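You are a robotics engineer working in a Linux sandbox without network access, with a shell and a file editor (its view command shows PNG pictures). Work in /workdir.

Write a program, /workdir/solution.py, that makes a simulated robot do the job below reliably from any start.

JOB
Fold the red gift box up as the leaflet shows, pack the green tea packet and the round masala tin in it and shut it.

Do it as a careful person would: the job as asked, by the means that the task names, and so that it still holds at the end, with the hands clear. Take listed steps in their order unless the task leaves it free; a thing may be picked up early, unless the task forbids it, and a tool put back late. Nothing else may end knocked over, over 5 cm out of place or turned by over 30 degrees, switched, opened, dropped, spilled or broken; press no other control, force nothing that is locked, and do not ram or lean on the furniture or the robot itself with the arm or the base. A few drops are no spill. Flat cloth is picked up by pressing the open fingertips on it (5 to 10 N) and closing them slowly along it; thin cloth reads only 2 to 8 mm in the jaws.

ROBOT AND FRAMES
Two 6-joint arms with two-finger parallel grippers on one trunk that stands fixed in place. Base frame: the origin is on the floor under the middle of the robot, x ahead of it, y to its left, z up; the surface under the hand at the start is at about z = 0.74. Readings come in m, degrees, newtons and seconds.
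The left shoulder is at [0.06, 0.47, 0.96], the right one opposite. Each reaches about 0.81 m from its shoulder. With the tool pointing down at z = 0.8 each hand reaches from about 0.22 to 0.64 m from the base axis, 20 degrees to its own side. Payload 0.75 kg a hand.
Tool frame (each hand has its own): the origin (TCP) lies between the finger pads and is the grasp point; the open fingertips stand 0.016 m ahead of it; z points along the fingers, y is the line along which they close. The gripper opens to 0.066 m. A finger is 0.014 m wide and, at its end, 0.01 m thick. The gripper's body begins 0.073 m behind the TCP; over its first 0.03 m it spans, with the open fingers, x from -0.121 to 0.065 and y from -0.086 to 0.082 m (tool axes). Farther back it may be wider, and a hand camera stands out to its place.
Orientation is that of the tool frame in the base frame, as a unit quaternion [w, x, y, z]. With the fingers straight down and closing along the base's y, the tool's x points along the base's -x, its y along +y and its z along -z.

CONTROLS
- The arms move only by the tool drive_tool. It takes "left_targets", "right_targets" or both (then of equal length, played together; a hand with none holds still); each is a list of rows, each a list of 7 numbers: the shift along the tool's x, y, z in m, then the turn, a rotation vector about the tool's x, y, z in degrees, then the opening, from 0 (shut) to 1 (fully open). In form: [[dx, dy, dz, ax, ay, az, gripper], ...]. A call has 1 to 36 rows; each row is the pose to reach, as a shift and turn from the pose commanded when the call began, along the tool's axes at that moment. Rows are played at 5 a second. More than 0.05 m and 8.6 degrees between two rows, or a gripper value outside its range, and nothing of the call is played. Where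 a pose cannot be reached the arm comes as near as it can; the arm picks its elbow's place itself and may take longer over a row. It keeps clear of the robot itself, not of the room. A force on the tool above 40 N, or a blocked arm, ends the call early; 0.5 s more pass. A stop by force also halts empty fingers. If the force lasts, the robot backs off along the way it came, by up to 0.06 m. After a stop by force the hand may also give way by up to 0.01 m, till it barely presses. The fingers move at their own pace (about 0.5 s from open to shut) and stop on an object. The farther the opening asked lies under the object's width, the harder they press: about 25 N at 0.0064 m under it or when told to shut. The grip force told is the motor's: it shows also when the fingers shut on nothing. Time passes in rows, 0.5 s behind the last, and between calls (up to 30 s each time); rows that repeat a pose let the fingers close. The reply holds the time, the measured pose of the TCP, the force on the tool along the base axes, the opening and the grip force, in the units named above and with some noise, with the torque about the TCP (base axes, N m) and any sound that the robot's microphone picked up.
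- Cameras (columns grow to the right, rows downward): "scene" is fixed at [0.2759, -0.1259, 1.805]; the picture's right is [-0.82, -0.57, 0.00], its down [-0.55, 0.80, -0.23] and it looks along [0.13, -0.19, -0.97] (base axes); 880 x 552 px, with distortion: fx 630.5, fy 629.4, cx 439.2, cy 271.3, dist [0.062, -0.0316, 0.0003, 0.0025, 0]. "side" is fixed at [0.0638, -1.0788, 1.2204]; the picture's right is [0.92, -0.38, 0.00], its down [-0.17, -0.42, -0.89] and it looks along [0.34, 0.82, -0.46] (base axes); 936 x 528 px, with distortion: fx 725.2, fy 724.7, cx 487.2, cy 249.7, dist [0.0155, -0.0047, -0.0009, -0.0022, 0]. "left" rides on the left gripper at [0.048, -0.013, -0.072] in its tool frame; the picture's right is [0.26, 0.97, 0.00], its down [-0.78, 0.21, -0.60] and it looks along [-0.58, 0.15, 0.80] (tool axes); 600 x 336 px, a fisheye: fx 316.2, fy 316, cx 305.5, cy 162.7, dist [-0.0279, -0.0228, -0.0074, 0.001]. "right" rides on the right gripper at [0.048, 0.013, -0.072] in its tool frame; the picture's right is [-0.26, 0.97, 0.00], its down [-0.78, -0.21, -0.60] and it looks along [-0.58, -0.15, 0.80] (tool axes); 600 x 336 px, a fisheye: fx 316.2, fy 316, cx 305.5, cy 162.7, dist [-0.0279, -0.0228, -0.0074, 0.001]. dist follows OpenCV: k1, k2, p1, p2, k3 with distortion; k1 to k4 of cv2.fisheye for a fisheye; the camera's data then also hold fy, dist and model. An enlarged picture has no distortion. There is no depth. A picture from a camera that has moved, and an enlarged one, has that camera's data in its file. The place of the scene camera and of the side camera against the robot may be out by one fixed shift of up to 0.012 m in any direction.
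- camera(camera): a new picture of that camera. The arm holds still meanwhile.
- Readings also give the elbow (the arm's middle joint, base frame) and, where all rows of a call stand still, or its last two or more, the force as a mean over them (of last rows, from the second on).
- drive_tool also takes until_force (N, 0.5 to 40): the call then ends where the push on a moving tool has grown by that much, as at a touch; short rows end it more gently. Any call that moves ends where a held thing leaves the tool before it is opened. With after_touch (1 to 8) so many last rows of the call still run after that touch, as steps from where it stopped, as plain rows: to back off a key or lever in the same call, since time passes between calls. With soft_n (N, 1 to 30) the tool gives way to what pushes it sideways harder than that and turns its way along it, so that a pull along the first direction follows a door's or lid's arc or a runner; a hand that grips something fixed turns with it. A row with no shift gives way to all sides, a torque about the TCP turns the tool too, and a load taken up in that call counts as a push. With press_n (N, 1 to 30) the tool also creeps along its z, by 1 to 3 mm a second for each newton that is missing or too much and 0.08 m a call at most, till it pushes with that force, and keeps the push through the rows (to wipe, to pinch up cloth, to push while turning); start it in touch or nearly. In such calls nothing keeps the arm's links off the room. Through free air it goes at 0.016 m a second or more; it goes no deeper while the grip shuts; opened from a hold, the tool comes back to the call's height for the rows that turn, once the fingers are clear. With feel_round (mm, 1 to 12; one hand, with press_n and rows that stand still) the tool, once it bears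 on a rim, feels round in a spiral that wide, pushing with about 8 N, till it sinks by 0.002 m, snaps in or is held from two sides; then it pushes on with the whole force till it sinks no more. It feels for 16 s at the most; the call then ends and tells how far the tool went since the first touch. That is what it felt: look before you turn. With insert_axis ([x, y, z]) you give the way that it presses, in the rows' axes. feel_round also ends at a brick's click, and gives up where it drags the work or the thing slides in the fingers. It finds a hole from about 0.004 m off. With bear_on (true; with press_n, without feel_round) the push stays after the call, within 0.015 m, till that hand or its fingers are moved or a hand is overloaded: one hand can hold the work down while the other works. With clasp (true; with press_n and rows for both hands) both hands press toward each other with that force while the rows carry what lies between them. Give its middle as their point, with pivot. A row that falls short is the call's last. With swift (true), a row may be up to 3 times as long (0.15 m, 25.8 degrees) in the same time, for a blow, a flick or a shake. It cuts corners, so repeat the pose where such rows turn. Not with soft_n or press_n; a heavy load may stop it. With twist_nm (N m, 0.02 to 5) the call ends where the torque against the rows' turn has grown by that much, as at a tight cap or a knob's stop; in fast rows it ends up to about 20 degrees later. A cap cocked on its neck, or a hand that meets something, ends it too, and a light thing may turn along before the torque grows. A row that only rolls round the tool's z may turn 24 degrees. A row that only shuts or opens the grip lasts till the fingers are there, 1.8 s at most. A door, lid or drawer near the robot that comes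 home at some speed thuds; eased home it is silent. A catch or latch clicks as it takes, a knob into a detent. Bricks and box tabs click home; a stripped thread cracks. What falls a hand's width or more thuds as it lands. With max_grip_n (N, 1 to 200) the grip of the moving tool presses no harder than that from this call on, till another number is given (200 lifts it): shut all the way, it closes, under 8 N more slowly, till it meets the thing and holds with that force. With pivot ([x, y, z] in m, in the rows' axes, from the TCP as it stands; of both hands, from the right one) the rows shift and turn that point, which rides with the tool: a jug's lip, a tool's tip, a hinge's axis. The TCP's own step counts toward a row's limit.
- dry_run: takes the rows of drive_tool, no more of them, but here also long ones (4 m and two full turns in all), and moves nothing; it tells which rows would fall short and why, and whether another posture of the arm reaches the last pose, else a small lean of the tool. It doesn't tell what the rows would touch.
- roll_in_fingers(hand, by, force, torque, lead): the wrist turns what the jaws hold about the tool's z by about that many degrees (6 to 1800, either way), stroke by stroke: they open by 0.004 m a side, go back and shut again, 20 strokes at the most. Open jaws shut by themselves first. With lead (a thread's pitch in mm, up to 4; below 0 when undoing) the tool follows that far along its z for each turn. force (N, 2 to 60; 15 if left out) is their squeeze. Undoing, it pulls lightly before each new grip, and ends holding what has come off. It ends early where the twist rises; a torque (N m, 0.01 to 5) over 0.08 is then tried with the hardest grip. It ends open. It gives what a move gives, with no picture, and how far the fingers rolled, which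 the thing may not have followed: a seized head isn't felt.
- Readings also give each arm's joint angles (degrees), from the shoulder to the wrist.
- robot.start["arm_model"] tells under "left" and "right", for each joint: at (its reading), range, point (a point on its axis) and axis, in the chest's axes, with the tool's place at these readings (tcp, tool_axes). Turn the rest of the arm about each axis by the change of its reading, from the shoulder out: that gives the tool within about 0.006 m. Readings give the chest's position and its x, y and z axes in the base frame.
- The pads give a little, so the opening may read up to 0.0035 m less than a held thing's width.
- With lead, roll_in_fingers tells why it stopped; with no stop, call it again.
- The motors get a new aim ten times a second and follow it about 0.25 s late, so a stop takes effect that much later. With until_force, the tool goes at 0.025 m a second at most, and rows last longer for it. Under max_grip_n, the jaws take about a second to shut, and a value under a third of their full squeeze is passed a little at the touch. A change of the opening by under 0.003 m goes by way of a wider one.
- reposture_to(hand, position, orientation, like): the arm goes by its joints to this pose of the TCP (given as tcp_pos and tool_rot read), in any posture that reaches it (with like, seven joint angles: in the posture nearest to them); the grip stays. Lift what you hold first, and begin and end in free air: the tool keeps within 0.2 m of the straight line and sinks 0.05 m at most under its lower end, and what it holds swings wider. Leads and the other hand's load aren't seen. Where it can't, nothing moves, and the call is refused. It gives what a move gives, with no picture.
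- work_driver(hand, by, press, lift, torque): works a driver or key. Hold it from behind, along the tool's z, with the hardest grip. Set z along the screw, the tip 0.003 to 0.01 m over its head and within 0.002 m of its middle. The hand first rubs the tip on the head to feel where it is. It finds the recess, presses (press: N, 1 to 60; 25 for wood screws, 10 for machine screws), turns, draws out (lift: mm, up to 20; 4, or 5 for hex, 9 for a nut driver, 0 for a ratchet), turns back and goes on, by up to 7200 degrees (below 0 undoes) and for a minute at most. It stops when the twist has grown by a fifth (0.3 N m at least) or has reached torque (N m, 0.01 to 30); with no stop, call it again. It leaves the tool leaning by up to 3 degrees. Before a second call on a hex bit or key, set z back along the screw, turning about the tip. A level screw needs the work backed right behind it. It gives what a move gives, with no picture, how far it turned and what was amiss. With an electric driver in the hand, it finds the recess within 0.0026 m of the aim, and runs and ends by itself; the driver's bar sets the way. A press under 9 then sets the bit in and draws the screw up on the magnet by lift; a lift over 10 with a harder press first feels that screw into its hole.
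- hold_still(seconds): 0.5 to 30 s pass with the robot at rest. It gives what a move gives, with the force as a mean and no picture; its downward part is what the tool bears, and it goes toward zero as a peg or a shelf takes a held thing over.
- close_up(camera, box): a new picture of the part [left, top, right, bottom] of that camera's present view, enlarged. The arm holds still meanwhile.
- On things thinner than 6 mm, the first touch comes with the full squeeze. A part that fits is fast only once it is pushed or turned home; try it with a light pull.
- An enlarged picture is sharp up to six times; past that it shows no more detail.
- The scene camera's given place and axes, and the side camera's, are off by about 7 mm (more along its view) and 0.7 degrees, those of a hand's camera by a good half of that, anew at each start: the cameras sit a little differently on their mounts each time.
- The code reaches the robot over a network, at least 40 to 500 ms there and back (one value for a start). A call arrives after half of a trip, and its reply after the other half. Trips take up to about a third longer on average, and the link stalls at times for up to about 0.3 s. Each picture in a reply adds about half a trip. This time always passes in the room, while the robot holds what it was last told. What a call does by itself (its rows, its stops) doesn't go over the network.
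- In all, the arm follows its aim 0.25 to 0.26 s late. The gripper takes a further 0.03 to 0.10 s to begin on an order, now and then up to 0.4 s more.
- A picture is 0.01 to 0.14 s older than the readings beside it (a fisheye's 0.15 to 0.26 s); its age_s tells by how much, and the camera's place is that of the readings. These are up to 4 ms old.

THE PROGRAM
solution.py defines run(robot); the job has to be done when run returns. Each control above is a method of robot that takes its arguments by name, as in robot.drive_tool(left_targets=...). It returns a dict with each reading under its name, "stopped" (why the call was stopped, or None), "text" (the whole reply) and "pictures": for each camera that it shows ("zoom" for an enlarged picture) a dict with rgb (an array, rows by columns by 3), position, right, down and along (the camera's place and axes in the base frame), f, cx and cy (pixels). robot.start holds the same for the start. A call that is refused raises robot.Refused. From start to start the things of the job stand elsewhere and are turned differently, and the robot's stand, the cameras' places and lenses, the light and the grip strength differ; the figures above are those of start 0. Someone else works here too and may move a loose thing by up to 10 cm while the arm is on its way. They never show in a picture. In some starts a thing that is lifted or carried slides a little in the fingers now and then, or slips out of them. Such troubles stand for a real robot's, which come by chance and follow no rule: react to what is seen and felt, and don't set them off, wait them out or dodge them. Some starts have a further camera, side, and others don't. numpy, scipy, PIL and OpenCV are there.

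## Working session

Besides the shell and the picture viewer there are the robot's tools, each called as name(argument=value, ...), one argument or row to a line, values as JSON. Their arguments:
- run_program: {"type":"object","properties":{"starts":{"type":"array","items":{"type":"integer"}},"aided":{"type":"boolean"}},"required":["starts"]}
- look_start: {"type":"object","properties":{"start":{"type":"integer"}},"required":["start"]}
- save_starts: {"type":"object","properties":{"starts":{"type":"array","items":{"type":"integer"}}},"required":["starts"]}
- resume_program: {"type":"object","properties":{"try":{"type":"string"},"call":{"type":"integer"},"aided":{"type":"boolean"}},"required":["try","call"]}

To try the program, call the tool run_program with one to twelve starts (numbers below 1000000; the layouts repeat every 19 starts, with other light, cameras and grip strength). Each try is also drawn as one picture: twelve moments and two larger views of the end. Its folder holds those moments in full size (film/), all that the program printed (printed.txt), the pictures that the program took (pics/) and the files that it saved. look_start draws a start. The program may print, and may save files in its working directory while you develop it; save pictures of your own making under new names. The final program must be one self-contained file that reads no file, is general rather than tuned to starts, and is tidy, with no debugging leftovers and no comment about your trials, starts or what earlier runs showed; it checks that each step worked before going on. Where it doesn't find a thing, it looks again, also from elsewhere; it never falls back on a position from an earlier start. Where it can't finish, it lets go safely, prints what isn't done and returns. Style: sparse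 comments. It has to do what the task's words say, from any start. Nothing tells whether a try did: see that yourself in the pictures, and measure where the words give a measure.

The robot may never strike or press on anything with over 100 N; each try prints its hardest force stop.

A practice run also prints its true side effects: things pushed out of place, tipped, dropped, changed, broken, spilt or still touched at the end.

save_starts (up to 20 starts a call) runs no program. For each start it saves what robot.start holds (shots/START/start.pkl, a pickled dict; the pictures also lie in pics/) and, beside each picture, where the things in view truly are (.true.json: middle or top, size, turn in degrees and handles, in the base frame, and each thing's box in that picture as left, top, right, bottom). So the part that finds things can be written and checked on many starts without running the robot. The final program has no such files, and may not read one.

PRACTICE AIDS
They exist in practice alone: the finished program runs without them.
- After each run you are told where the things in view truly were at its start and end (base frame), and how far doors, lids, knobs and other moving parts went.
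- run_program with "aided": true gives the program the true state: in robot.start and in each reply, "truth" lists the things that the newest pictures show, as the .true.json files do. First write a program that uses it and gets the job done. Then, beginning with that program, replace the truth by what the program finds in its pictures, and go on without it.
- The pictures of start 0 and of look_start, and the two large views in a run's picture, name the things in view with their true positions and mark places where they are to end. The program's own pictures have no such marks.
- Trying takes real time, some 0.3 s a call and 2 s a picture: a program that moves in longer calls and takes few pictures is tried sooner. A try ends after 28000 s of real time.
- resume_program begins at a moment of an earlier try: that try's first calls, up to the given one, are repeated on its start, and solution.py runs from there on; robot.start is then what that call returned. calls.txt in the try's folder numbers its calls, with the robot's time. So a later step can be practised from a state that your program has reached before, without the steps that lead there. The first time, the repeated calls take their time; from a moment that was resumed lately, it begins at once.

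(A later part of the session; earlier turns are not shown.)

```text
truly, parts that move: red gift box left inner wall turns from 90 (shut) to 0 (open) degrees: -0 at the start, -0 to 106.3 on the way, 91.7 at the end; red gift box left wall top turns from 90 (shut) to 0 (open) degrees: -0 at the start, -1.3 to 96.4 on the way, 87.6 at the end; red gift box right outer wall turns from 90 (shut) to 0 (open) degrees: 0 at the start, -0.2 to 90.4 on the way, 89.5 at the end; red gift box right wall top turns from 90 (shut) to 0 (open) degrees: -0 at the start, -1.3 to 95.4 on the way, 88.5 at the end; red gift box right front ear turns from 90 (shut) to 0 (open) degrees: -0 at the start, -27.2 to 151.6 on the way, 89.5 at the end; red gift box front wall turns from 90 (shut) to 0 (open) degrees: 0 at the start, -0.9 to 144.9 on the way, 89 at the end; red gift box left front ear turns from 90 (shut) to 0 (open) degrees: -0 at the start, -8.3 to 152.2 on the way, 89.5 at the end; red gift box left outer wall turns from 90 (shut) to 0 (open) degrees: 0 at the start, -0.3 to 89.9 on the way, 89.5 at the end

start 80: the program ran to its end; ended at 1590 s after 838 calls; force stops 0; side effects: none; picture: runs/099_start80/film.png
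truly, at the start (base frame, m): red gift box middle [0.424, -0.071, 0.747], turned -139.0 degrees; green tea packet middle [0.298, 0.289, 0.754], turned -87.0 degrees; red gift box inside top [0.426, -0.074, 0.748], turned -139.0 degrees; round masala tin middle [0.539, 0.296, 0.754], turned 106.0 degrees; red gift box right front ear middle [0.287, -0.078, 0.747], turned to -0.0 degrees (shut 90.0, open 0.0); red gift box right outer wall middle [0.336, -0.146, 0.747], turned to 0.0 degrees (shut 90.0, open 0.0); red gift box right wall top middle [0.312, -0.166, 0.747], turned to -0.0 degrees (shut 90.0, open 0.0); red gift box right inner wall middle [0.289, -0.186, 0.747], turned to -0.0 degrees (shut 90.0, open 0.0); red gift box front wall middle [0.369, -0.007, 0.747], turned to 0.0 degrees (shut 90.0, open 0.0); red gift box right back ear middle [0.396, -0.205, 0.747], turned to 0.0 degrees (shut 90.0, open 0.0); grey work board middle [0.453, -0.003, 0.743], turned -91.0 degrees; red gift box left front ear middle [0.452, 0.063, 0.747], turned to -0.0 degrees (shut 90.0, open 0.0); red gift box back wall middle [0.479, -0.136, 0.747], turned to -0.0 degrees (shut 90.0, open 0.0); red gift box left outer wall middle [0.511, 0.004, 0.747], turned to 0.0 degrees (shut 90.0, open 0.0); red gift box right lid wing middle [0.459, -0.265, 0.747], turned to 0.0 degrees (shut 90.0, open 0.0); red gift box left wall top middle [0.535, 0.024, 0.747], turned to -0.0 degrees (shut 90.0, open 0.0)
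truly, at the end (base frame, m): red gift box middle [0.38, -0.166, 0.747], turned -88.0 degrees; green tea packet middle [0.383, -0.138, 0.756], turned -178.0 degrees; red gift box inside top [0.384, -0.166, 0.748], turned -88.0 degrees; round masala tin middle [0.402, -0.205, 0.756], turned 174.0 degrees; red gift box right wall top middle [0.383, -0.25, 0.805], turned to 88.9 degrees (shut 90.0, open 0.0); red gift box right front ear middle [0.351, -0.251, 0.774], turned to 89.5 degrees (shut 90.0, open 0.0); red gift box right lid wing middle [0.385, -0.242, 0.788], turned to 94.5 degrees (shut 90.0, open 0.0); red gift box right outer wall middle [0.383, -0.252, 0.776], turned to 89.5 degrees (shut 90.0, open 0.0); red gift box right inner wall middle [0.382, -0.247, 0.777], turned to 90.3 degrees (shut 90.0, open 0.0); red gift box right back ear middle [0.417, -0.249, 0.777], turned to 89.5 degrees (shut 90.0, open 0.0); red gift box lid middle [0.387, -0.166, 0.809], turned to 90.5 degrees (shut 90.0, open 0.0); red gift box tuck flap middle [0.329, -0.168, 0.788], turned to 88.1 degrees (shut 90.0, open 0.0); red gift box front wall middle [0.324, -0.168, 0.776], turned to 89.9 degrees (shut 90.0, open 0.0); red gift box back wall middle [0.439, -0.164, 0.776], turned to 84.7 degrees (shut 90.0, open 0.0); red gift box left wall top middle [0.377, -0.082, 0.805], turned to 87.2 degrees (shut 90.0, open 0.0)
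truly, parts that move: red gift box right front ear turns from 90 (shut) to 0 (open) degrees: -0 at the start, -27.7 to 151.3 on the way, 89.5 at the end; red gift box right outer wall turns from 90 (shut) to 0 (open) degrees: 0 at the start, -0.2 to 89.8 on the way, 89.5 at the end; red gift box right wall top turns from 90 (shut) to 0 (open) degrees: -0 at the start, -1.1 to 92.8 on the way, 88.9 at the end; red gift box right inner wall turns from 90 (shut) to 0 (open) degrees: -0 at the start, -0.1 to 107.8 on the way, 90.3 at the end; red gift box front wall turns from 90 (shut) to 0 (open) degrees: 0 at the start, -0.1 to 145.6 on the way, 89.9 at the end; red gift box right back ear turns from 90 (shut) to 0 (open) degrees: 0 at the start, -28.1 to 148.3 on the way, 89.5 at the end; red gift box left front ear turns from 90 (shut) to 0 (open) degrees: -0 at the start, -9.8 to 152.3 on the way, 89.5 at the end; red gift box back wall turns from 90 (shut) to 0 (open) degrees: -0 at the start, -0.2 to 145.4 on the way, 84.7 at the end

start 81: the program ran to its end; ended at 1525 s after 784 calls; force stops 0; side effects: none; picture: runs/099_start81/film.png
truly, at the start (base frame, m): red gift box middle [0.374, -0.143, 0.747], turned -131.0 degrees; green tea packet middle [0.484, 0.201, 0.754], turned 13.0 degrees; red gift box inside top [0.377, -0.145, 0.748], turned -131.0 degrees; round masala tin middle [0.381, 0.235, 0.754], turned -171.0 degrees; red gift box front wall middle [0.31, -0.087, 0.747], turned to 0.0 degrees (shut 90.0, open 0.0); red gift box right front ear middle [0.24, -0.17, 0.747], turned to -0.0 degrees (shut 90.0, open 0.0); red gift box left front ear middle [0.382, -0.007, 0.747], turned to -0.0 degrees (shut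 90.0, open 0.0); grey work board middle [0.407, -0.082, 0.743], turned -90.0 degrees; red gift box right outer wall middle [0.299, -0.23, 0.747], turned to 0.0 degrees (shut 90.0, open 0.0); red gift box right wall top middle [0.278, -0.253, 0.747], turned to -0.0 degrees (shut 90.0, open 0.0); red gift box left outer wall middle [0.449, -0.056, 0.747], turned to 0.0 degrees (shut 90.0, open 0.0); red gift box right inner wall middle [0.258, -0.277, 0.747], turned to -0.0 degrees (shut 90.0, open 0.0); red gift box back wall middle [0.438, -0.199, 0.747], turned to -0.0 degrees (shut 90.0, open 0.0); red gift box left wall top middle [0.47, -0.032, 0.747], turned to -0.0 degrees (shut 90.0, open 0.0); red gift box right back ear middle [0.366, -0.279, 0.747], turned to 0.0 degrees (shut 90.0, open 0.0); red gift box left inner wall middle [0.49, -0.009, 0.747], turned to -0.0 degrees (shut 90.0, open 0.0)
truly, at the end (base frame, m): red gift box middle [0.382, -0.162, 0.747], turned -87.0 degrees; green tea packet middle [0.383, -0.14, 0.756], turned 3.0 degrees; red gift box inside top [0.386, -0.162, 0.748], turned -87.0 degrees; round masala tin middle [0.403, -0.203, 0.756], turned -76.0 degrees; red gift box right wall top middle [0.387, -0.246, 0.805], turned to 87.5 degrees (shut 90.0, open 0.0); red gift box right front ear middle [0.355, -0.247, 0.775], turned to 89.5 degrees (shut 90.0, open 0.0); red gift box right outer wall middle [0.387, -0.248, 0.776], turned to 89.5 degrees (shut 90.0, open 0.0); red gift box right inner wall middle [0.387, -0.243, 0.777], turned to 91.8 degrees (shut 90.0, open 0.0); red gift box right lid wing middle [0.391, -0.238, 0.781], turned to 93.1 degrees (shut 90.0, open 0.0); red gift box right back ear middle [0.42, -0.244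, 0.776], turned to 89.5 degrees (shut 90.0, open 0.0); red gift box lid middle [0.388, -0.162, 0.803], turned to 96.7 degrees (shut 90.0, open 0.0); red gift box front wall middle [0.326, -0.165, 0.776], turned to 89.2 degrees (shut 90.0, open 0.0); red gift box tuck flap middle [0.331, -0.165, 0.775], turned to 82.3 degrees (shut 90.0, open 0.0); red gift box back wall middle [0.44, -0.159, 0.776], turned to 85.4 degrees (shut 90.0, open 0.0); red gift box left wall top middle [0.377, -0.078, 0.805], turned to 88.2 degrees (shut 90.0, open 0.0)
truly, parts that move: red gift box front wall turns from 90 (shut) to 0 (open) degrees: 0 at the start, -0.8 to 145.3 on the way, 89.2 at the end; red gift box right front ear turns from 90 (shut) to 0 (open) degrees: -0 at the start, -27 to 150.9 on the way, 89.5 at the end; red gift box left front ear turns from 90 (shut) to 0 (open) degrees: -0 at the start, -9.2 to 151.8 on the way, 89.5 at the end; red gift box right outer wall turns from 90 (shut) to 0 (open) degrees: 0 at the start, -0.1 to 90.1 on the way, 89.5 at the end; red gift box right wall top turns from 90 (shut) to 0 (open) degrees: -0 at the start, -1.3 to 95.4 on the way, 87.5 at the end; red gift box left outer wall turns from 90 (shut) to 0 (open) degrees: 0 at the start, -0.2 to 89.9 on the way, 89.5 at the end; red gift box right inner wall turns from 90 (shut) to 0 (open) degrees: -0 at the start, -0.1 to 105.8 on the way, 91.8 at the end; red gift box back wall turns from 90 (shut) to 0 (open) degrees: -0 at the start, -0.4 to 145.6 on the way, 85.4 at the end

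start 83: the program ran to its end; ended at 1617 s after 843 calls; force stops 0; side effects: none; picture: runs/099_start83/film.png
truly, at the start (base frame, m): red gift box middle [0.388, -0.01, 0.747], turned -141.0 degrees; green tea packet middle [0.297, 0.306, 0.754], turned -74.0 degrees; red gift box inside top [0.391, -0.013, 0.748], turned -141.0 degrees; round masala tin middle [0.416, 0.219, 0.754], turned 25.0 degrees; red gift box right outer wall middle [0.299, -0.082, 0.747], turned to 0.0 degrees (shut 90.0, open 0.0); red gift box front wall middle [0.335, 0.056, 0.747], turned to 0.0 degrees (shut 90.0, open 0.0); grey work board middle [0.407, -0.082, 0.743], turned -90.0 degrees; red gift box back wall middle [0.441, -0.076, 0.747], turned to -0.0 degrees (shut 90.0, open 0.0); red gift box right front ear middle [0.252, -0.013, 0.747], turned to -0.0 degrees (shut 90.0, open 0.0); red gift box right wall top middle [0.274, -0.102, 0.747], turned to -0.0 degrees (shut 90.0, open 0.0); red gift box right back ear middle [0.356, -0.143, 0.747], turned to 0.0 degrees (shut 90.0, open 0.0); red gift box left front ear middle [0.42, 0.123, 0.747], turned to -0.0 degrees (shut 90.0, open 0.0); red gift box right inner wall middle [0.25, -0.121, 0.747], turned to -0.0 degrees (shut 90.0, open 0.0); red gift box left outer wall middle [0.477, 0.062, 0.747], turned to 0.0 degrees (shut 90.0, open 0.0); red gift box left back ear middle [0.524, -0.007, 0.747], turned to 0.0 degrees (shut 90.0, open 0.0); red gift box lid middle [0.494, -0.141, 0.747], turned to -0.0 degrees (shut 90.0, open 0.0)
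truly, at the end (base frame, m): red gift box middle [0.39, -0.139, 0.747], turned -96.0 degrees; green tea packet middle [0.397, -0.115, 0.756], turned 173.0 degrees; red gift box inside top [0.394, -0.14, 0.748], turned -96.0 degrees; round masala tin middle [0.407, -0.184, 0.756], turned 116.0 degrees; red gift box right wall top middle [0.381, -0.223, 0.805], turned to 87.9 degrees (shut 90.0, open 0.0); red gift box right front ear middle [0.35, -0.22, 0.774], turned to 89.5 degrees (shut 90.0, open 0.0); red gift box right outer wall middle [0.381, -0.225, 0.776], turned to 89.5 degrees (shut 90.0, open 0.0); red gift box right inner wall middle [0.382, -0.22, 0.777], turned to 91.3 degrees (shut 90.0, open 0.0); red gift box right lid wing middle [0.386, -0.216, 0.782], turned to 93.4 degrees (shut 90.0, open 0.0); red gift box right back ear middle [0.415, -0.226, 0.776], turned to 89.5 degrees (shut 90.0, open 0.0); red gift box lid middle [0.395, -0.14, 0.804], turned to 95.5 degrees (shut 90.0, open 0.0); red gift box tuck flap middle [0.339, -0.134, 0.777], turned to 83.6 degrees (shut 90.0, open 0.0); red gift box front wall middle [0.334, -0.134, 0.776], turned to 90.0 degrees (shut 90.0, open 0.0); red gift box back wall middle [0.448, -0.145, 0.776], turned to 85.6 degrees (shut 90.0, open 0.0)
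truly, parts that move: red gift box right outer wall turns from 90 (shut) to 0 (open) degrees: 0 at the start, -0.1 to 90 on the way, 89.5 at the end; red gift box front wall turns from 90 (shut) to 0 (open) degrees: 0 at the start, 0 to 145.2 on the way, 90 at the end; red gift box back wall turns from 90 (shut) to 0 (open) degrees: -0 at the start, -0.5 to 145.8 on the way, 85.6 at the end; red gift box right front ear turns from 90 (shut) to 0 (open) degrees: -0 at the start, -26.8 to 151.6 on the way, 89.5 at the end; red gift box right wall top turns from 90 (shut) to 0 (open) degrees: -0 at the start, -1 to 90.9 on the way, 87.9 at the end; red gift box right back ear turns from 90 (shut) to 0 (open) degrees: 0 at the start, -27.9 to 151.3 on the way, 89.5 at the end; red gift box left front ear turns from 90 (shut) to 0 (open) degrees: -0 at the start, -10.4 to 152.1 on the way, 89.5 at the end; red gift box right inner wall turns from 90 (shut) to 0 (open) degrees: -0 at the start, -0 to 107.7 on the way, 91.3 at the end

start 85: the program ran to its end; ended at 1782 s after 851 calls; force stops 0; side effects: none; picture: runs/099_start85/film.png
truly, at the start (base frame, m): red gift box middle [0.329, -0.091, 0.747], turned -90.0 degrees; green tea packet middle [0.486, 0.255, 0.754], turned -151.0 degrees; red gift box inside top [0.333, -0.091, 0.748], turned -90.0 degrees; round masala tin middle [0.279, 0.3, 0.754], turned -100.0 degrees; red gift box back wall middle [0.414, -0.091, 0.747], turned to -0.0 degrees (shut 90.0, open 0.0); grey work board middle [0.402, -0.091, 0.743], turned -90.0 degrees; red gift box front wall middle [0.245, -0.09, 0.747], turned to 0.0 degrees (shut 90.0, open 0.0); red gift box right outer wall middle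 [0.329, -0.206, 0.747], turned to 0.0 degrees (shut 90.0, open 0.0); red gift box left outer wall middle [0.33, 0.024, 0.747], turned to 0.0 degrees (shut 90.0, open 0.0); red gift box right back ear middle [0.412, -0.199, 0.747], turned to 0.0 degrees (shut 90.0, open 0.0); red gift box left back ear middle [0.413, 0.017, 0.747], turned to 0.0 degrees (shut 90.0, open 0.0); red gift box right front ear middle [0.245, -0.199, 0.747], turned to -0.0 degrees (shut 90.0, open 0.0); red gift box right wall top middle [0.328, -0.237, 0.747], turned to -0.0 degrees (shut 90.0, open 0.0); red gift box left front ear middle [0.246, 0.018, 0.747], turned to -0.0 degrees (shut 90.0, open 0.0); red gift box left wall top middle [0.33, 0.055, 0.747], turned to -0.0 degrees (shut 90.0, open 0.0); red gift box left inner wall middle [0.33, 0.086, 0.747], turned to -0.0 degrees (shut 90.0, open 0.0)
truly, at the end (base frame, m): red gift box middle [0.386, -0.165, 0.747], turned -87.0 degrees; green tea packet middle [0.391, -0.142, 0.756], turned -176.0 degrees; red gift box inside top [0.39, -0.164, 0.748], turned -87.0 degrees; round masala tin middle [0.407, -0.205, 0.756], turned 15.0 degrees; red gift box right wall top middle [0.391, -0.248, 0.805], turned to 88.1 degrees (shut 90.0, open 0.0); red gift box right front ear middle [0.36, -0.25, 0.774], turned to 89.5 degrees (shut 90.0, open 0.0); red gift box right outer wall middle [0.391, -0.25, 0.776], turned to 89.5 degrees (shut 90.0, open 0.0); red gift box right inner wall middle [0.391, -0.245, 0.777], turned to 91.2 degrees (shut 90.0, open 0.0); red gift box right lid wing middle [0.395, -0.241, 0.781], turned to 91.5 degrees (shut 90.0, open 0.0); red gift box right back ear middle [0.425, -0.246, 0.776], turned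 to 89.5 degrees (shut 90.0, open 0.0); red gift box lid middle [0.392, -0.164, 0.803], turned to 96.6 degrees (shut 90.0, open 0.0); red gift box front wall middle [0.33, -0.168, 0.776], turned to 90.1 degrees (shut 90.0, open 0.0); red gift box tuck flap middle [0.335, -0.168, 0.775], turned to 82.4 degrees (shut 90.0, open 0.0); red gift box back wall middle [0.444, -0.161, 0.776], turned to 85.6 degrees (shut 90.0, open 0.0)
truly, parts that move: red gift box back wall turns from 90 (shut) to 0 (open) degrees: -0 at the start, -0.1 to 145.5 on the way, 85.6 at the end; red gift box front wall turns from 90 (shut) to 0 (open) degrees: 0 at the start, -0.2 to 145.1 on the way, 90.1 at the end; red gift box right outer wall turns from 90 (shut) to 0 (open) degrees: 0 at the start, -0.1 to 90.1 on the way, 89.5 at the end; red gift box left outer wall turns from 90 (shut) to 0 (open) degrees: 0 at the start, -0.8 to 90 on the way, 89.5 at the end; red gift box right back ear turns from 90 (shut) to 0 (open) degrees: 0 at the start, -27.2 to 151.7 on the way, 89.5 at the end; red gift box left back ear turns from 90 (shut) to 0 (open) degrees: 0 at the start, -10.4 to 147.4 on the way, 89.5 at the end; red gift box right front ear turns from 90 (shut) to 0 (open) degrees: -0 at the start, -28 to 151.8 on the way, 89.5 at the end; red gift box right wall top turns from 90 (shut) to 0 (open) degrees: -0 at the start, -1 to 97.7 on the way, 88.1 at the end

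start 86: the program ran to its end; ended at 2203 s after 1068 calls; force stops 0; side effects: none; picture: runs/099_start86/film.png
truly, at the start (base frame, m): red gift box middle [0.303, -0.187, 0.747], turned -158.0 degrees; green tea packet middle [0.579, 0.129, 0.754], turned 48.0 degrees; red gift box inside top [0.305, -0.191, 0.748], turned -158.0 degrees; round masala tin middle [0.47, 0.064, 0.754], turned -68.0 degrees; red gift box left back ear middle [0.435, -0.224, 0.747], turned to 0.0 degrees (shut 90.0, open 0.0); red gift box left lid wing middle [0.459, -0.308, 0.747], turned to 0.0 degrees (shut 90.0, open 0.0); grey work board middle [0.371, -0.204, 0.743], turned -135.0 degrees; red gift box back wall middle [0.335, -0.266, 0.747], turned to -0.0 degrees (shut 90.0, open 0.0); red gift box left outer wall middle [0.41, -0.144, 0.747], turned to 0.0 degrees (shut 90.0, open 0.0); red gift box left wall top middle [0.439, -0.133, 0.747], turned to -0.0 degrees (shut 90.0, open 0.0); red gift box lid middle [0.367, -0.344, 0.747], turned to -0.0 degrees (shut 90.0, open 0.0); red gift box left inner wall middle [0.468, -0.121, 0.747], turned to -0.0 degrees (shut 90.0, open 0.0); red gift box tuck flap middle [0.397, -0.419, 0.747], turned to -0.0 degrees (shut 90.0, open 0.0); leaflet middle [0.639, -0.426, 0.873], turned -134.0 degrees; red gift box left front ear middle [0.372, -0.07, 0.747], turned to -0.0 degrees (shut 90.0, open 0.0); red gift box right lid wing middle [0.275, -0.383, 0.747], turned to 0.0 degrees (shut 90.0, open 0.0)
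truly, at the end (base frame, m): red gift box middle [0.383, -0.16, 0.747], turned -87.0 degrees; green tea packet middle [0.382, -0.135, 0.756], turned -176.0 degrees; red gift box inside top [0.387, -0.16, 0.748], turned -87.0 degrees; round masala tin middle [0.402, -0.2, 0.756], turned -62.0 degrees; red gift box right wall top middle [0.387, -0.244, 0.805], turned to 88.3 degrees (shut 90.0, open 0.0); red gift box right front ear middle [0.356, -0.245, 0.774], turned to 89.5 degrees (shut 90.0, open 0.0); red gift box right outer wall middle [0.388, -0.246, 0.776], turned to 89.5 degrees (shut 90.0, open 0.0); yellow napkin middle [0.344, -0.681, 0.754]; red gift box right inner wall middle [0.387, -0.241, 0.777], turned to 91.0 degrees (shut 90.0, open 0.0); red gift box right lid wing middle [0.391, -0.237, 0.782], turned to 92.1 degrees (shut 90.0, open 0.0); red gift box right back ear middle [0.421, -0.242, 0.776], turned to 89.5 degrees (shut 90.0, open 0.0); red gift box lid middle [0.388, -0.16, 0.804], turned to 95.2 degrees (shut 90.0, open 0.0); grey work board middle [0.372, -0.204, 0.743], turned -135.0 degrees; leaflet middle [0.639, -0.426, 0.873], turned -134.0 degrees; red gift box tuck flap middle [0.331, -0.163, 0.777], turned to 84.0 degrees (shut 90.0, open 0.0); red gift box front wall middle [0.327, -0.163, 0.776], turned to 89.8 degrees (shut 90.0, open 0.0)
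truly, parts that move: red gift box left back ear turns from 90 (shut) to 0 (open) degrees: 0 at the start, -11.1 to 149.9 on the way, 89.5 at the end; red gift box left lid wing turns from 90 (shut) to 0 (open) degrees: 0 at the start, 0 to 157.9 on the way, 92.2 at the end; red gift box back wall turns from 90 (shut) to 0 (open) degrees: -0 at the start, -0.4 to 145.7 on the way, 85.9 at the end; red gift box left outer wall turns from 90 (shut) to 0 (open) degrees: 0 at the start, -1.1 to 89.7 on the way, 89.5 at the end; red gift box left wall top turns from 90 (shut) to 0 (open) degrees: -0 at the start, -1.4 to 97.8 on the way, 88.5 at the end; red gift box lid turns from 90 (shut) to 0 (open) degrees: -0 at the start, -1.5 to 96.3 on the way, 95.2 at the end; red gift box left inner wall turns from 90 (shut) to 0 (open) degrees: -0 at the start, -0.4 to 104.2 on the way, 90.8 at the end; red gift box tuck flap turns from 90 (shut) to 0 (open) degrees: -0 at the start, -0 to 124.6 on the way, 84 at the end

start 87: the program ran to its end; ended at 1811 s after 844 calls; force stops 0; side effects: none; picture: runs/099_start87/film.png
truly, at the start (base frame, m): red gift box middle [0.348, -0.203, 0.747], turned -70.0 degrees; green tea packet middle [0.442, 0.135, 0.754], turned 155.0 degrees; red gift box inside top [0.352, -0.201, 0.748], turned -70.0 degrees; round masala tin middle [0.287, 0.202, 0.754], turned -25.0 degrees; red gift box right back ear middle [0.463, -0.276, 0.747], turned to 0.0 degrees (shut 90.0, open 0.0); red gift box right outer wall middle [0.387, -0.311, 0.747], turned to 0.0 degrees (shut 90.0, open 0.0); red gift box right wall top middle [0.397, -0.34, 0.747], turned to -0.0 degrees (shut 90.0, open 0.0); red gift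 box back wall middle [0.428, -0.174, 0.747], turned to -0.0 degrees (shut 90.0, open 0.0); red gift box right lid wing middle [0.542, -0.238, 0.747], turned to 0.0 degrees (shut 90.0, open 0.0); red gift box right inner wall middle [0.408, -0.369, 0.747], turned to -0.0 degrees (shut 90.0, open 0.0); red gift box lid middle [0.507, -0.146, 0.747], turned to -0.0 degrees (shut 90.0, open 0.0); grey work board middle [0.406, -0.134, 0.743], turned -90.0 degrees; red gift box right front ear middle [0.306, -0.333, 0.747], turned to -0.0 degrees (shut 90.0, open 0.0); red gift box left inner wall middle [0.288, -0.036, 0.747], turned to -0.0 degrees (shut 90.0, open 0.0); red gift box left wall top middle [0.298, -0.065, 0.747], turned to -0.0 degrees (shut 90.0, open 0.0); red gift box front wall middle [0.268, -0.231, 0.747], turned to 0.0 degrees (shut 90.0, open 0.0)
truly, at the end (base frame, m): red gift box middle [0.382, -0.145, 0.747], turned -95.0 degrees; green tea packet middle [0.386, -0.121, 0.756], turned 175.0 degrees; red gift box inside top [0.386, -0.145, 0.748], turned -95.0 degrees; round masala tin middle [0.402, -0.187, 0.756], turned 106.0 degrees; red gift box right wall top middle [0.375, -0.228, 0.805], turned to 88.7 degrees (shut 90.0, open 0.0); red gift box right front ear middle [0.343, -0.225, 0.775], turned to 89.5 degrees (shut 90.0, open 0.0); red gift box right outer wall middle [0.375, -0.23, 0.776], turned to 89.5 degrees (shut 90.0, open 0.0); red gift box right inner wall middle [0.375, -0.225, 0.777], turned to 90.6 degrees (shut 90.0, open 0.0); red gift box right lid wing middle [0.38, -0.221, 0.781], turned to 92.1 degrees (shut 90.0, open 0.0); red gift box right back ear middle [0.408, -0.231, 0.776], turned to 89.5 degrees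 (shut 90.0, open 0.0); red gift box lid middle [0.387, -0.145, 0.803], turned to 96.1 degrees (shut 90.0, open 0.0); red gift box front wall middle [0.326, -0.14, 0.776], turned to 89.3 degrees (shut 90.0, open 0.0); red gift box tuck flap middle [0.331, -0.14, 0.776], turned to 83.0 degrees (shut 90.0, open 0.0); red gift box back wall middle [0.44, -0.149, 0.776], turned to 85.6 degrees (shut 90.0, open 0.0); grey work board middle [0.406, -0.134, 0.743], turned -90.0 degrees
truly, parts that move: red gift box right back ear turns from 90 (shut) to 0 (open) degrees: 0 at the start, -27.1 to 150.3 on the way, 89.5 at the end; red gift box right outer wall turns from 90 (shut) to 0 (open) degrees: 0 at the start, -0.1 to 90.1 on the way, 89.5 at the end; red gift box right wall top turns from 90 (shut) to 0 (open) degrees: -0 at the start, -0.2 to 95.7 on the way, 88.7 at the end; red gift box back wall turns from 90 (shut) to 0 (open) degrees: -0 at the start, -0.2 to 145.7 on the way, 85.6 at the end; red gift box right lid wing turns from 90 (shut) to 0 (open) degrees: 0 at the start, 0 to 161.1 on the way, 92.1 at the end; red gift box right inner wall turns from 90 (shut) to 0 (open) degrees: -0 at the start, -0.2 to 107.5 on the way, 90.6 at the end; red gift box lid turns from 90 (shut) to 0 (open) degrees: -0 at the start, -1.5 to 96.6 on the way, 96.1 at the end; red gift box right front ear turns from 90 (shut) to 0 (open) degrees: -0 at the start, -27.8 to 152.3 on the way, 89.5 at the end

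start 88: the program ran to its end; ended at 1663 s after 821 calls; force stops 0; side effects: none; picture: runs/099_start88/film.png
truly, at the start (base frame, m): red gift box middle [0.376, -0.108, 0.747], turned -92.0 degrees; green tea packet middle [0.475, 0.214, 0.754], turned -148.0 degrees; red gift box inside top [0.38, -0.108, 0.748], turned -92.0 degrees; round masala tin middle [0.279, 0.193, 0.754], turned -99.0 degrees; red gift box right outer wall middle [0.372, -0.223, 0.747], turned to 0.0 degrees (shut 90.0, open 0.0); red gift box right wall top middle [0.371, -0.255, 0.747], turned to -0.0 degrees (shut 90.0, open 0.0); red gift box right back ear middle [0.456, -0.219, 0.747], turned to 0.0 degrees (shut 90.0, open 0.0); red gift box right front ear middle [0.289, -0.213, 0.747], turned to -0.0 degrees (shut 90.0, open 0.0); grey work board middle [0.445, -0.136, 0.743], turned -90.0 degrees; red gift box right inner wall middle [0.37, -0.285, 0.747], turned to -0.0 degrees (shut 90.0, open 0.0); red gift box back wall middle [0.461, -0.111, 0.747], turned to -0.0 degrees (shut 90.0, open 0.0); red gift box front wall middle [0.292, -0.105, 0.747], turned to 0.0 degrees (shut 90.0, open 0.0); red gift box right lid wing middle [0.543, -0.213, 0.747], turned to 0.0 degrees (shut 90.0, open 0.0); red gift box lid middle [0.545, -0.114, 0.747], turned to -0.0 degrees (shut 90.0, open 0.0); red gift box left outer wall middle [0.38, 0.007, 0.747], turned to 0.0 degrees (shut 90.0, open 0.0); red gift box left back ear middle [0.463, -0.003, 0.747], turned to 0.0 degrees (shut 90.0, open 0.0)
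truly, at the end (base frame, m): red gift box middle [0.385, -0.141, 0.747], turned -93.0 degrees; green tea packet middle [0.394, -0.119, 0.756], turned -4.0 degrees; red gift box inside top [0.389, -0.141, 0.748], turned -93.0 degrees; round masala tin middle [0.402, -0.184, 0.756], turned 25.0 degrees; red gift box right wall top middle [0.38, -0.225, 0.805], turned to 88.9 degrees (shut 90.0, open 0.0); red gift box right front ear middle [0.349, -0.223, 0.774], turned to 89.5 degrees (shut 90.0, open 0.0); red gift box right outer wall middle [0.38, -0.227, 0.776], turned to 89.5 degrees (shut 90.0, open 0.0); red gift box right inner wall middle [0.38, -0.222, 0.777], turned to 90.3 degrees (shut 90.0, open 0.0); red gift box right lid wing middle [0.384, -0.218, 0.781], turned to 91.4 degrees (shut 90.0, open 0.0); red gift box right back ear middle [0.413, -0.226, 0.776], turned to 89.5 degrees (shut 90.0, open 0.0); red gift box lid middle [0.389, -0.141, 0.803], turned to 95.3 degrees (shut 90.0, open 0.0); red gift box front wall middle [0.329, -0.138, 0.776], turned to 90.8 degrees (shut 90.0, open 0.0); red gift box tuck flap middle [0.333, -0.138, 0.775], turned to 83.9 degrees (shut 90.0, open 0.0); red gift box back wall middle [0.442, -0.144, 0.776], turned to 86.9 degrees (shut 90.0, open 0.0)
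truly, parts that move: red gift box right outer wall turns from 90 (shut) to 0 (open) degrees: 0 at the start, -0.1 to 89.9 on the way, 89.5 at the end; red gift box right wall top turns from 90 (shut) to 0 (open) degrees: -0 at the start, -0.9 to 97 on the way, 88.9 at the end; red gift box right back ear turns from 90 (shut) to 0 (open) degrees: 0 at the start, -26.5 to 149.2 on the way, 89.5 at the end; red gift box right front ear turns from 90 (shut) to 0 (open) degrees: -0 at the start, -27.4 to 151.5 on the way, 89.5 at the end; red gift box right inner wall turns from 90 (shut) to 0 (open) degrees: -0 at the start, -0 to 106.9 on the way, 90.3 at the end; red gift box back wall turns from 90 (shut) to 0 (open) degrees: -0 at the start, -0.2 to 145.7 on the way, 86.9 at the end; red gift box front wall turns from 90 (shut) to 0 (open) degrees: 0 at the start, -0.6 to 145.8 on the way, 90.8 at the end; red gift box right lid wing turns from 90 (shut) to 0 (open) degrees: 0 at the start, 0 to 156.6 on the way, 91.4 at the end

start 89: the program ran to its end; ended at 1801 s after 879 calls; force stops 0; side effects: none; picture: runs/099_start89/film.png
truly, at the start (base frame, m): red gift box middle [0.417, -0.319, 0.747], turned 160.0 degrees; green tea packet middle [0.522, -0.112, 0.754], turned 139.0 degrees; red gift box inside top [0.416, -0.323, 0.748], turned 160.0 degrees; round masala tin middle [0.407, -0.055, 0.754], turned 90.0 degrees; red gift box right back ear middle [0.287, -0.36, 0.747], turned to 0.0 degrees (shut 90.0, open 0.0); red gift box right lid wing middle [0.265, -0.444, 0.747], turned to 0.0 degrees (shut 90.0, open 0.0); grey work board middle [0.285, -0.427, 0.743], turned -135.0 degrees; red gift box right front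 ear middle [0.345, -0.203, 0.747], turned to -0.0 degrees (shut 90.0, open 0.0); red gift box right outer wall middle [0.309, -0.279, 0.747], turned to 0.0 degrees (shut 90.0, open 0.0); red gift box right wall top middle [0.28, -0.268, 0.747], turned to -0.0 degrees (shut 90.0, open 0.0); red gift box right inner wall middle [0.251, -0.257, 0.747], turned to -0.0 degrees (shut 90.0, open 0.0); red gift box back wall middle [0.387, -0.399, 0.747], turned to -0.0 degrees (shut 90.0, open 0.0); red gift box lid middle [0.358, -0.478, 0.747], turned to -0.0 degrees (shut 90.0, open 0.0); red gift box tuck flap middle [0.33, -0.553, 0.747], turned to -0.0 degrees (shut 90.0, open 0.0); red gift box front wall middle [0.447, -0.24, 0.747], turned to 0.0 degrees (shut 90.0, open 0.0); red gift box left back ear middle [0.489, -0.435, 0.747], turned to 0.0 degrees (shut 90.0, open 0.0)
truly, at the end (base frame, m): red gift box middle [0.408, -0.163, 0.747], turned -92.0 degrees; green tea packet middle [0.413, -0.139, 0.756], turned 177.0 degrees; red gift box inside top [0.412, -0.163, 0.748], turned -92.0 degrees; round masala tin middle [0.421, -0.205, 0.756], turned 84.0 degrees; grey work board middle [0.286, -0.427, 0.743], turned -135.0 degrees; red gift box right lid wing middle [0.415, -0.242, 0.84], turned to 87.7 degrees (shut 90.0, open 0.0); red gift box right wall top middle [0.405, -0.247, 0.805], turned to 88.6 degrees (shut 90.0, open 0.0); red gift box right front ear middle [0.373, -0.245, 0.775], turned to 89.5 degrees (shut 90.0, open 0.0); red gift box right outer wall middle [0.405, -0.249, 0.776], turned to 89.5 degrees (shut 90.0, open 0.0); red gift box tuck flap middle [0.38, -0.162, 0.894], turned to 61.2 degrees (shut 90.0, open 0.0); red gift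 box right inner wall middle [0.405, -0.244, 0.777], turned to 90.7 degrees (shut 90.0, open 0.0); leaflet middle [0.566, -0.618, 0.873], turned -137.0 degrees; red gift box right back ear middle [0.438, -0.248, 0.776], turned to 89.5 degrees (shut 90.0, open 0.0); red gift box lid middle [0.437, -0.164, 0.85], turned to 37.5 degrees (shut 90.0, open 0.0); red gift box front wall middle [0.351, -0.161, 0.776], turned to 89.2 degrees (shut 90.0, open 0.0); red gift box back wall middle [0.465, -0.165, 0.776], turned to 86.3 degrees (shut 90.0, open 0.0)
truly, parts that move: red gift box right back ear turns from 90 (shut) to 0 (open) degrees: 0 at the start, -26.4 to 149.2 on the way, 89.5 at the end; red gift box right lid wing turns from 90 (shut) to 0 (open) degrees: 0 at the start, 0 to 156.3 on the way, 87.7 at the end; red gift box right front ear turns from 90 (shut) to 0 (open) degrees: -0 at the start, -27.4 to 150.8 on the way, 89.5 at the end; red gift box right outer wall turns from 90 (shut) to 0 (open) degrees: 0 at the start, -0.1 to 89.8 on the way, 89.5 at the end; red gift box right wall top turns from 90 (shut) to 0 (open) degrees: -0 at the start, -1.1 to 93.5 on the way, 88.6 at the end; red gift box right inner wall turns from 90 (shut) to 0 (open) degrees: -0 at the start, -0 to 105.9 on the way, 90.7 at the end; red gift box back wall turns from 90 (shut) to 0 (open) degrees: -0 at the start, -0.1 to 145.6 on the way, 86.3 at the end; red gift box lid turns from 90 (shut) to 0 (open) degrees: -0 at the start, -1.5 to 75.3 on the way, 37.5 at the end

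start 93: the program ran to its end; ended at 1557 s after 815 calls; force stops 0; side effects: none; picture: runs/099_start93/film.png
truly, at the start (base frame, m): red gift box middle [0.391, -0.117, 0.747], turned -97.0 degrees; green tea packet middle [0.513, 0.208, 0.754], turned 26.0 degrees; red gift box inside top [0.395, -0.117, 0.748], turned -97.0 degrees; round masala tin middle [0.313, 0.237, 0.754], turned -161.0 degrees; red gift box front wall middle [0.307, -0.107, 0.747], turned to 0.0 degrees (shut 90.0, open 0.0); red gift box left inner wall middle [0.411, 0.059, 0.747], turned to -0.0 degrees (shut 90.0, open 0.0); red gift box left wall top middle [0.408, 0.028, 0.747], turned to -0.0 degrees (shut 90.0, open 0.0); red gift box left front ear middle [0.32, 0.0, 0.747], turned to -0.0 degrees (shut 90.0, open 0.0); red gift box right front ear middle [0.296, -0.215, 0.747], turned to -0.0 degrees (shut 90.0, open 0.0); red gift box left outer wall middle [0.404, -0.003, 0.747], turned to 0.0 degrees (shut 90.0, open 0.0); red gift box right outer wall middle [0.378, -0.231, 0.747], turned to 0.0 degrees (shut 90.0, open 0.0); red gift box right wall top middle [0.374, -0.262, 0.747], turned to -0.0 degrees (shut 90.0, open 0.0); grey work board middle [0.457, -0.032, 0.743], turned -90.0 degrees; red gift box left back ear middle [0.486, -0.019, 0.747], turned to 0.0 degrees (shut 90.0, open 0.0); red gift box back wall middle [0.476, -0.127, 0.747], turned to -0.0 degrees (shut 90.0, open 0.0); red gift box right inner wall middle [0.371, -0.293, 0.747], turned to -0.0 degrees (shut 90.0, open 0.0)
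truly, at the end (base frame, m): red gift box middle [0.387, -0.166, 0.747], turned -90.0 degrees; green tea packet middle [0.396, -0.139, 0.756], turned -179.0 degrees; red gift box inside top [0.391, -0.166, 0.748], turned -90.0 degrees; round masala tin middle [0.405, -0.207, 0.756], turned -46.0 degrees; red gift box right wall top middle [0.388, -0.25, 0.805], turned to 88.8 degrees (shut 90.0, open 0.0); red gift box right front ear middle [0.357, -0.25, 0.774], turned to 89.5 degrees (shut 90.0, open 0.0); red gift box right outer wall middle [0.388, -0.252, 0.776], turned to 89.5 degrees (shut 90.0, open 0.0); red gift box right inner wall middle [0.388, -0.247, 0.777], turned to 90.5 degrees (shut 90.0, open 0.0); red gift box right lid wing middle [0.393, -0.242, 0.781], turned to 92.2 degrees (shut 90.0, open 0.0); red gift box right back ear middle [0.422, -0.249, 0.776], turned to 89.5 degrees (shut 90.0, open 0.0); red gift box lid middle [0.393, -0.166, 0.803], turned to 96.7 degrees (shut 90.0, open 0.0); red gift box front wall middle [0.332, -0.166, 0.776], turned to 90.4 degrees (shut 90.0, open 0.0); red gift box tuck flap middle [0.336, -0.166, 0.775], turned to 82.3 degrees (shut 90.0, open 0.0); red gift box back wall middle [0.446, -0.165, 0.776], turned to 85.4 degrees (shut 90.0, open 0.0); red gift box left wall top middle [0.387, -0.082, 0.805], turned to 90.2 degrees (shut 90.0, open 0.0)
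truly, parts that move: red gift box front wall turns from 90 (shut) to 0 (open) degrees: 0 at the start, -0.7 to 145.7 on the way, 90.4 at the end; red gift box left inner wall turns from 90 (shut) to 0 (open) degrees: -0 at the start, -0 to 105.8 on the way, 89.1 at the end; red gift box left wall top turns from 90 (shut) to 0 (open) degrees: -0 at the start, -1.3 to 91.7 on the way, 90.2 at the end; red gift box left front ear turns from 90 (shut) to 0 (open) degrees: -0 at the start, -10.3 to 152.1 on the way, 89.5 at the end; red gift box right front ear turns from 90 (shut) to 0 (open) degrees: -0 at the start, -26.8 to 151.7 on the way, 89.5 at the end; red gift box left outer wall turns from 90 (shut) to 0 (open) degrees: 0 at the start, -0.1 to 89.9 on the way, 89.5 at the end; red gift box right outer wall turns from 90 (shut) to 0 (open) degrees: 0 at the start, -0.2 to 89.8 on the way, 89.5 at the end; red gift box right wall top turns from 90 (shut) to 0 (open) degrees: -0 at the start, -0.9 to 95.7 on the way, 88.8 at the end
```

```bash
cd /workdir; tail -40 runs/099_start76/log.txt; echo ------; tail -40 runs/099_start89/log.txt; ls runs/099_start76 | head -30; wc src/*
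```

```text
STEP 14 pack round masala tin call 811 t1589
   thing 815 mas 480 0 score 0.15 err [367.1 168.1   0. ]
   thing 816 mas 24 0 score 0.15 err [364.9 165.9   0. ]
   thing 816 mas 480 0 score 0.14 err [420.4  56.8   0. ]
   thing 817 mas 24 0 score 0.13 err [420.9  59.4   0. ]
   thing 817 mas 480 0 score 0.13 err [295.6 180.7   0. ]
   thing 818 mas 24 0 score 0.17 err [298.  179.8   0. ]
   thing 821 mas 240 0 score 0.16 err [299.5 182.5   0. ]
   thing 825 mas 240 0 score 0.08 err [374.4 274.6   0. ]
   thing 830 mas 240 0 score 0.28 err [ 73.9 -35.1   0. ]
   thing 834 mas 240 0 score 0.08 err [88.4 53.4  0. ]
  TROUBLE 835 the round masala tin is not in sight ['pack', 'find_thing']
   look 840 t1642 403/442 e -0.8 -0.3 0.4  | f90 b85 fe+90 be+90 o+90 r+88 i+91 fe-90 be-90 o-90 r-89 i-90
STEP 14 pack round masala tin call 840 t1642
   thing 844 mas 480 0 score 0.15 err [367.1 168.1   0. ]
   thing 845 mas 24 0 score 0.15 err [364.9 165.9   0. ]
   thing 845 mas 480 0 score 0.14 err [421.1  56.8   0. ]
   thing 846 mas 24 0 score 0.14 err [418.9  52.6   0. ]
   thing 846 mas 480 0 score 0.12 err [295.6 180.7   0. ]
   thing 847 mas 24 0 score 0.17 err [298.  179.8   0. ]
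   thing 850 mas 240 0 score 0.16 err [329.5 205.9   0. ]
   thing 854 mas 240 0 score 0.08 err [373.  273.9   0. ]
   thing 859 mas 240 0 score 0.26 err [ 75.2 -33.8   0. ]
   thing 863 mas 240 0 score 0.08 err [90.4 55.5  0. ]
  TROUBLE 864 the round masala tin is not in sight ['pack', 'find_thing']
   look 869 t1693 403/437 e -0.4 -0.4 0.4  | f90 b85 fe+90 be+90 o+90 r+88 i+91 fe-90 be-90 o-90 r-89 i-90
STEP 14 pack round masala tin call 869 t1693
   thing 873 mas 480 0 score 0.15 err [367.1 168.1   0. ]
   thing 874 mas 24 0 score 0.15 err [364.9 165.9   0. ]
   thing 874 mas 480 0 score 0.15 err [420.4  56.8   0. ]
   thing 875 mas 24 0 score 0.13 err [420.9  59.4   0. ]
   thing 875 mas 480 0 score 0.13 err [295.6 180.7   0. ]
   thing 876 mas 24 0 score 0.17 err [298.  179.8   0. ]
   thing 879 mas 240 0 score 0.18 err [328.9 205.9   0. ]
   thing 883 mas 240 0 score 0.08 err [370.9 271.8   0. ]
   thing 888 mas 240 0 score 0.28 err [ 75.9 -33.1   0. ]
   thing 892 mas 240 0 score 0.08 err [88.4 55.5  0. ]
  TROUBLE 893 the round masala tin is not in sight ['pack', 'find_thing']
HALT
END 893 t1737 f90 b85 fe+90 be+90 o+90 r+88 i+91 fe-90 be-90 o-90 r-89 i-90
------
STEP 15 make_room call 735 t1503
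STEP 16 pack green tea packet call 735 t1503
   thing 740 tea 42 0 score 0.71 err [ 1.8 -0.1  0. ]
   glance 749 t1536 227/240 e -0.8 -0.4 0.7  
   thing 751 tea 18 88 score 0.66 err [-3.4  0.7  1.2]
   look 758 t1549 425/524 e -0.6 -0.2 0.7  | f90 b85 fe+90 be+90 o+90 r+89 i+91 fe-90 be-90 o-90 r-89 i-90
   thing 758 tea 54 2 score 0.51 err [-1.7 -1.3 -3. ]
   thing 758 tea 54 2 score 0.49 err [-11.6  12.1  -2.9]
STEP 16 pack green tea packet call 758 t1549
STEP 17 fold_wing -1 call 758 t1549
   glance 764 t1566 346/381 e -0.0 0.1 0.7  
   glance 771 t1579 344/369 e -0.7 -1.5 0.7  
   look 786 t1611 583/668 e 0.9 -0.1 0.9  | f90 b86 fe+90 be+90 o+90 r+89 i+91 fe-90 be-90 w-92 o-90 r-89 i-90
STEP 17 fold_wing -1 call 786 t1611
STEP 18 fold_wing 1 call 786 t1611
  slide 786 right [ 28. -56.  38.] 0 [   0.439   -0.162 -398.107] [   0.435   -0.14  -442.5  ]
   glance 792 t1629 333/376 e -0.9 -0.5 0.9  
   look 801 t1645 521/610 e -0.9 -1.1 0.4  | f90 b86 fe+90 be+90 o+90 r+89 i+91 fe-90 be-90 w-92 o-90 r-89 i-90
  slid off by [-0.8 -3.1 -0.1]
   glance 807 t1659 346/437 e 1.4 -0.8 0.4  
   glance 816 t1673 288/350 e 0.5 -0.7 0.3  
   look 828 t1702 398/486 e -0.5 -1.2 0.5  | f89 b86 fe+90 be+90 w+88 o+90 r+89 i+91 fe-90 be-90 w-92 o-90 r-89 i-90
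STEP 18 fold_wing 1 call 828 t1702
STEP 19 fold_tuck call 828 t1702
  slide 828 right [ 28. -57.  38.] 0 [   0.432   -0.144 -442.496] [   0.405   -0.16  -450.   ]
   glance 832 t1709 269/324 e -0.3 -1.5 0.7  
   look 841 t1722 408/513 e -0.1 -1.1 0.5  | f89 b86 fe+90 be+90 w+88 o+90 r+89 i+91 fe-90 be-90 w-92 o-90 r-89 i-90
  slid off by [ 0.2 -1.8 -0.4]
   glance 845 t1729 275/352 e -0.2 -0.9 0.7  
   look 854 t1750 541/616 e -0.6 -1.3 0.0  | f89 b86 t49 fe+90 be+90 w+88 o+90 r+89 i+91 fe-90 be-90 w-92 o-90 r-89 i-90
STEP 19 fold_tuck call 854 t1750
STEP 20 shut_lid call 854 t1750
   glance 858 t1758 318/373 e -0.1 -1.0 -0.1  
  STOP 864 stopped in row 1 (right hand): the held thing left the tool; the commanded pose is now the measured one
  REFUSED 865 drive_tool row 1 steps farther than a row can; nothing moved
  TROUBLE 865 row 1 steps farther than a row can; nothing moved ['shut_lid', 'go', 'move', 'play', 'send']
  TEXT 866 right hand out of reach, approached as far as the arm can: row 7 (row 7: the arm would meet the robot's body; short by 0.003 m and 4.0 degrees)
   look 876 t1789 783/1001 e -0.4 -2.0 0.4 l+67 t+21  | f89 b86 l38 t61 fe+90 be+90 w+88 o+90 r+89 i+91 fe-90 be-90 w-92 o-90 r-89 i-90
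STEP 20 shut_lid call 876 t1789
END 878 t1800 f89 b86 l38 t61 fe+90 be+90 w+88 o+90 r+89 i+91 fe-90 be-90 w-92 o-90 r-89 i-90
calls.txt
film
film.png
log.txt
look0161.pkl
look0180.pkl
look0185.pkl
look0205.pkl
look0211.pkl
look0221.pkl
look0226.pkl
look0237.pkl
look0243.pkl
look0253.pkl
look0257.pkl
look0273.pkl
look0277.pkl
look0294.pkl
look0300.pkl
look0312.pkl
look0337.pkl
look0346.pkl
look0351.pkl
look0368.pkl
look0374.pkl
look0383.pkl
look0394.pkl
look0398.pkl
look0412.pkl
look0420.pkl
   279   1614  11755 src/a_motion.py
   136    751   5346 src/b_shapes.py
   337   2701  19116 src/c_vision.py
   353   2842  17573 src/d_paths.py
   237   1630  12693 src/e_room.py
    93    635   5206 src/f_eyes.py
   352   1980  17635 src/g_worker.py
   530   2871  26494 src/h_job.py
   147    616   9472 src/z_dev.py
  2464  15640 125290 total
```

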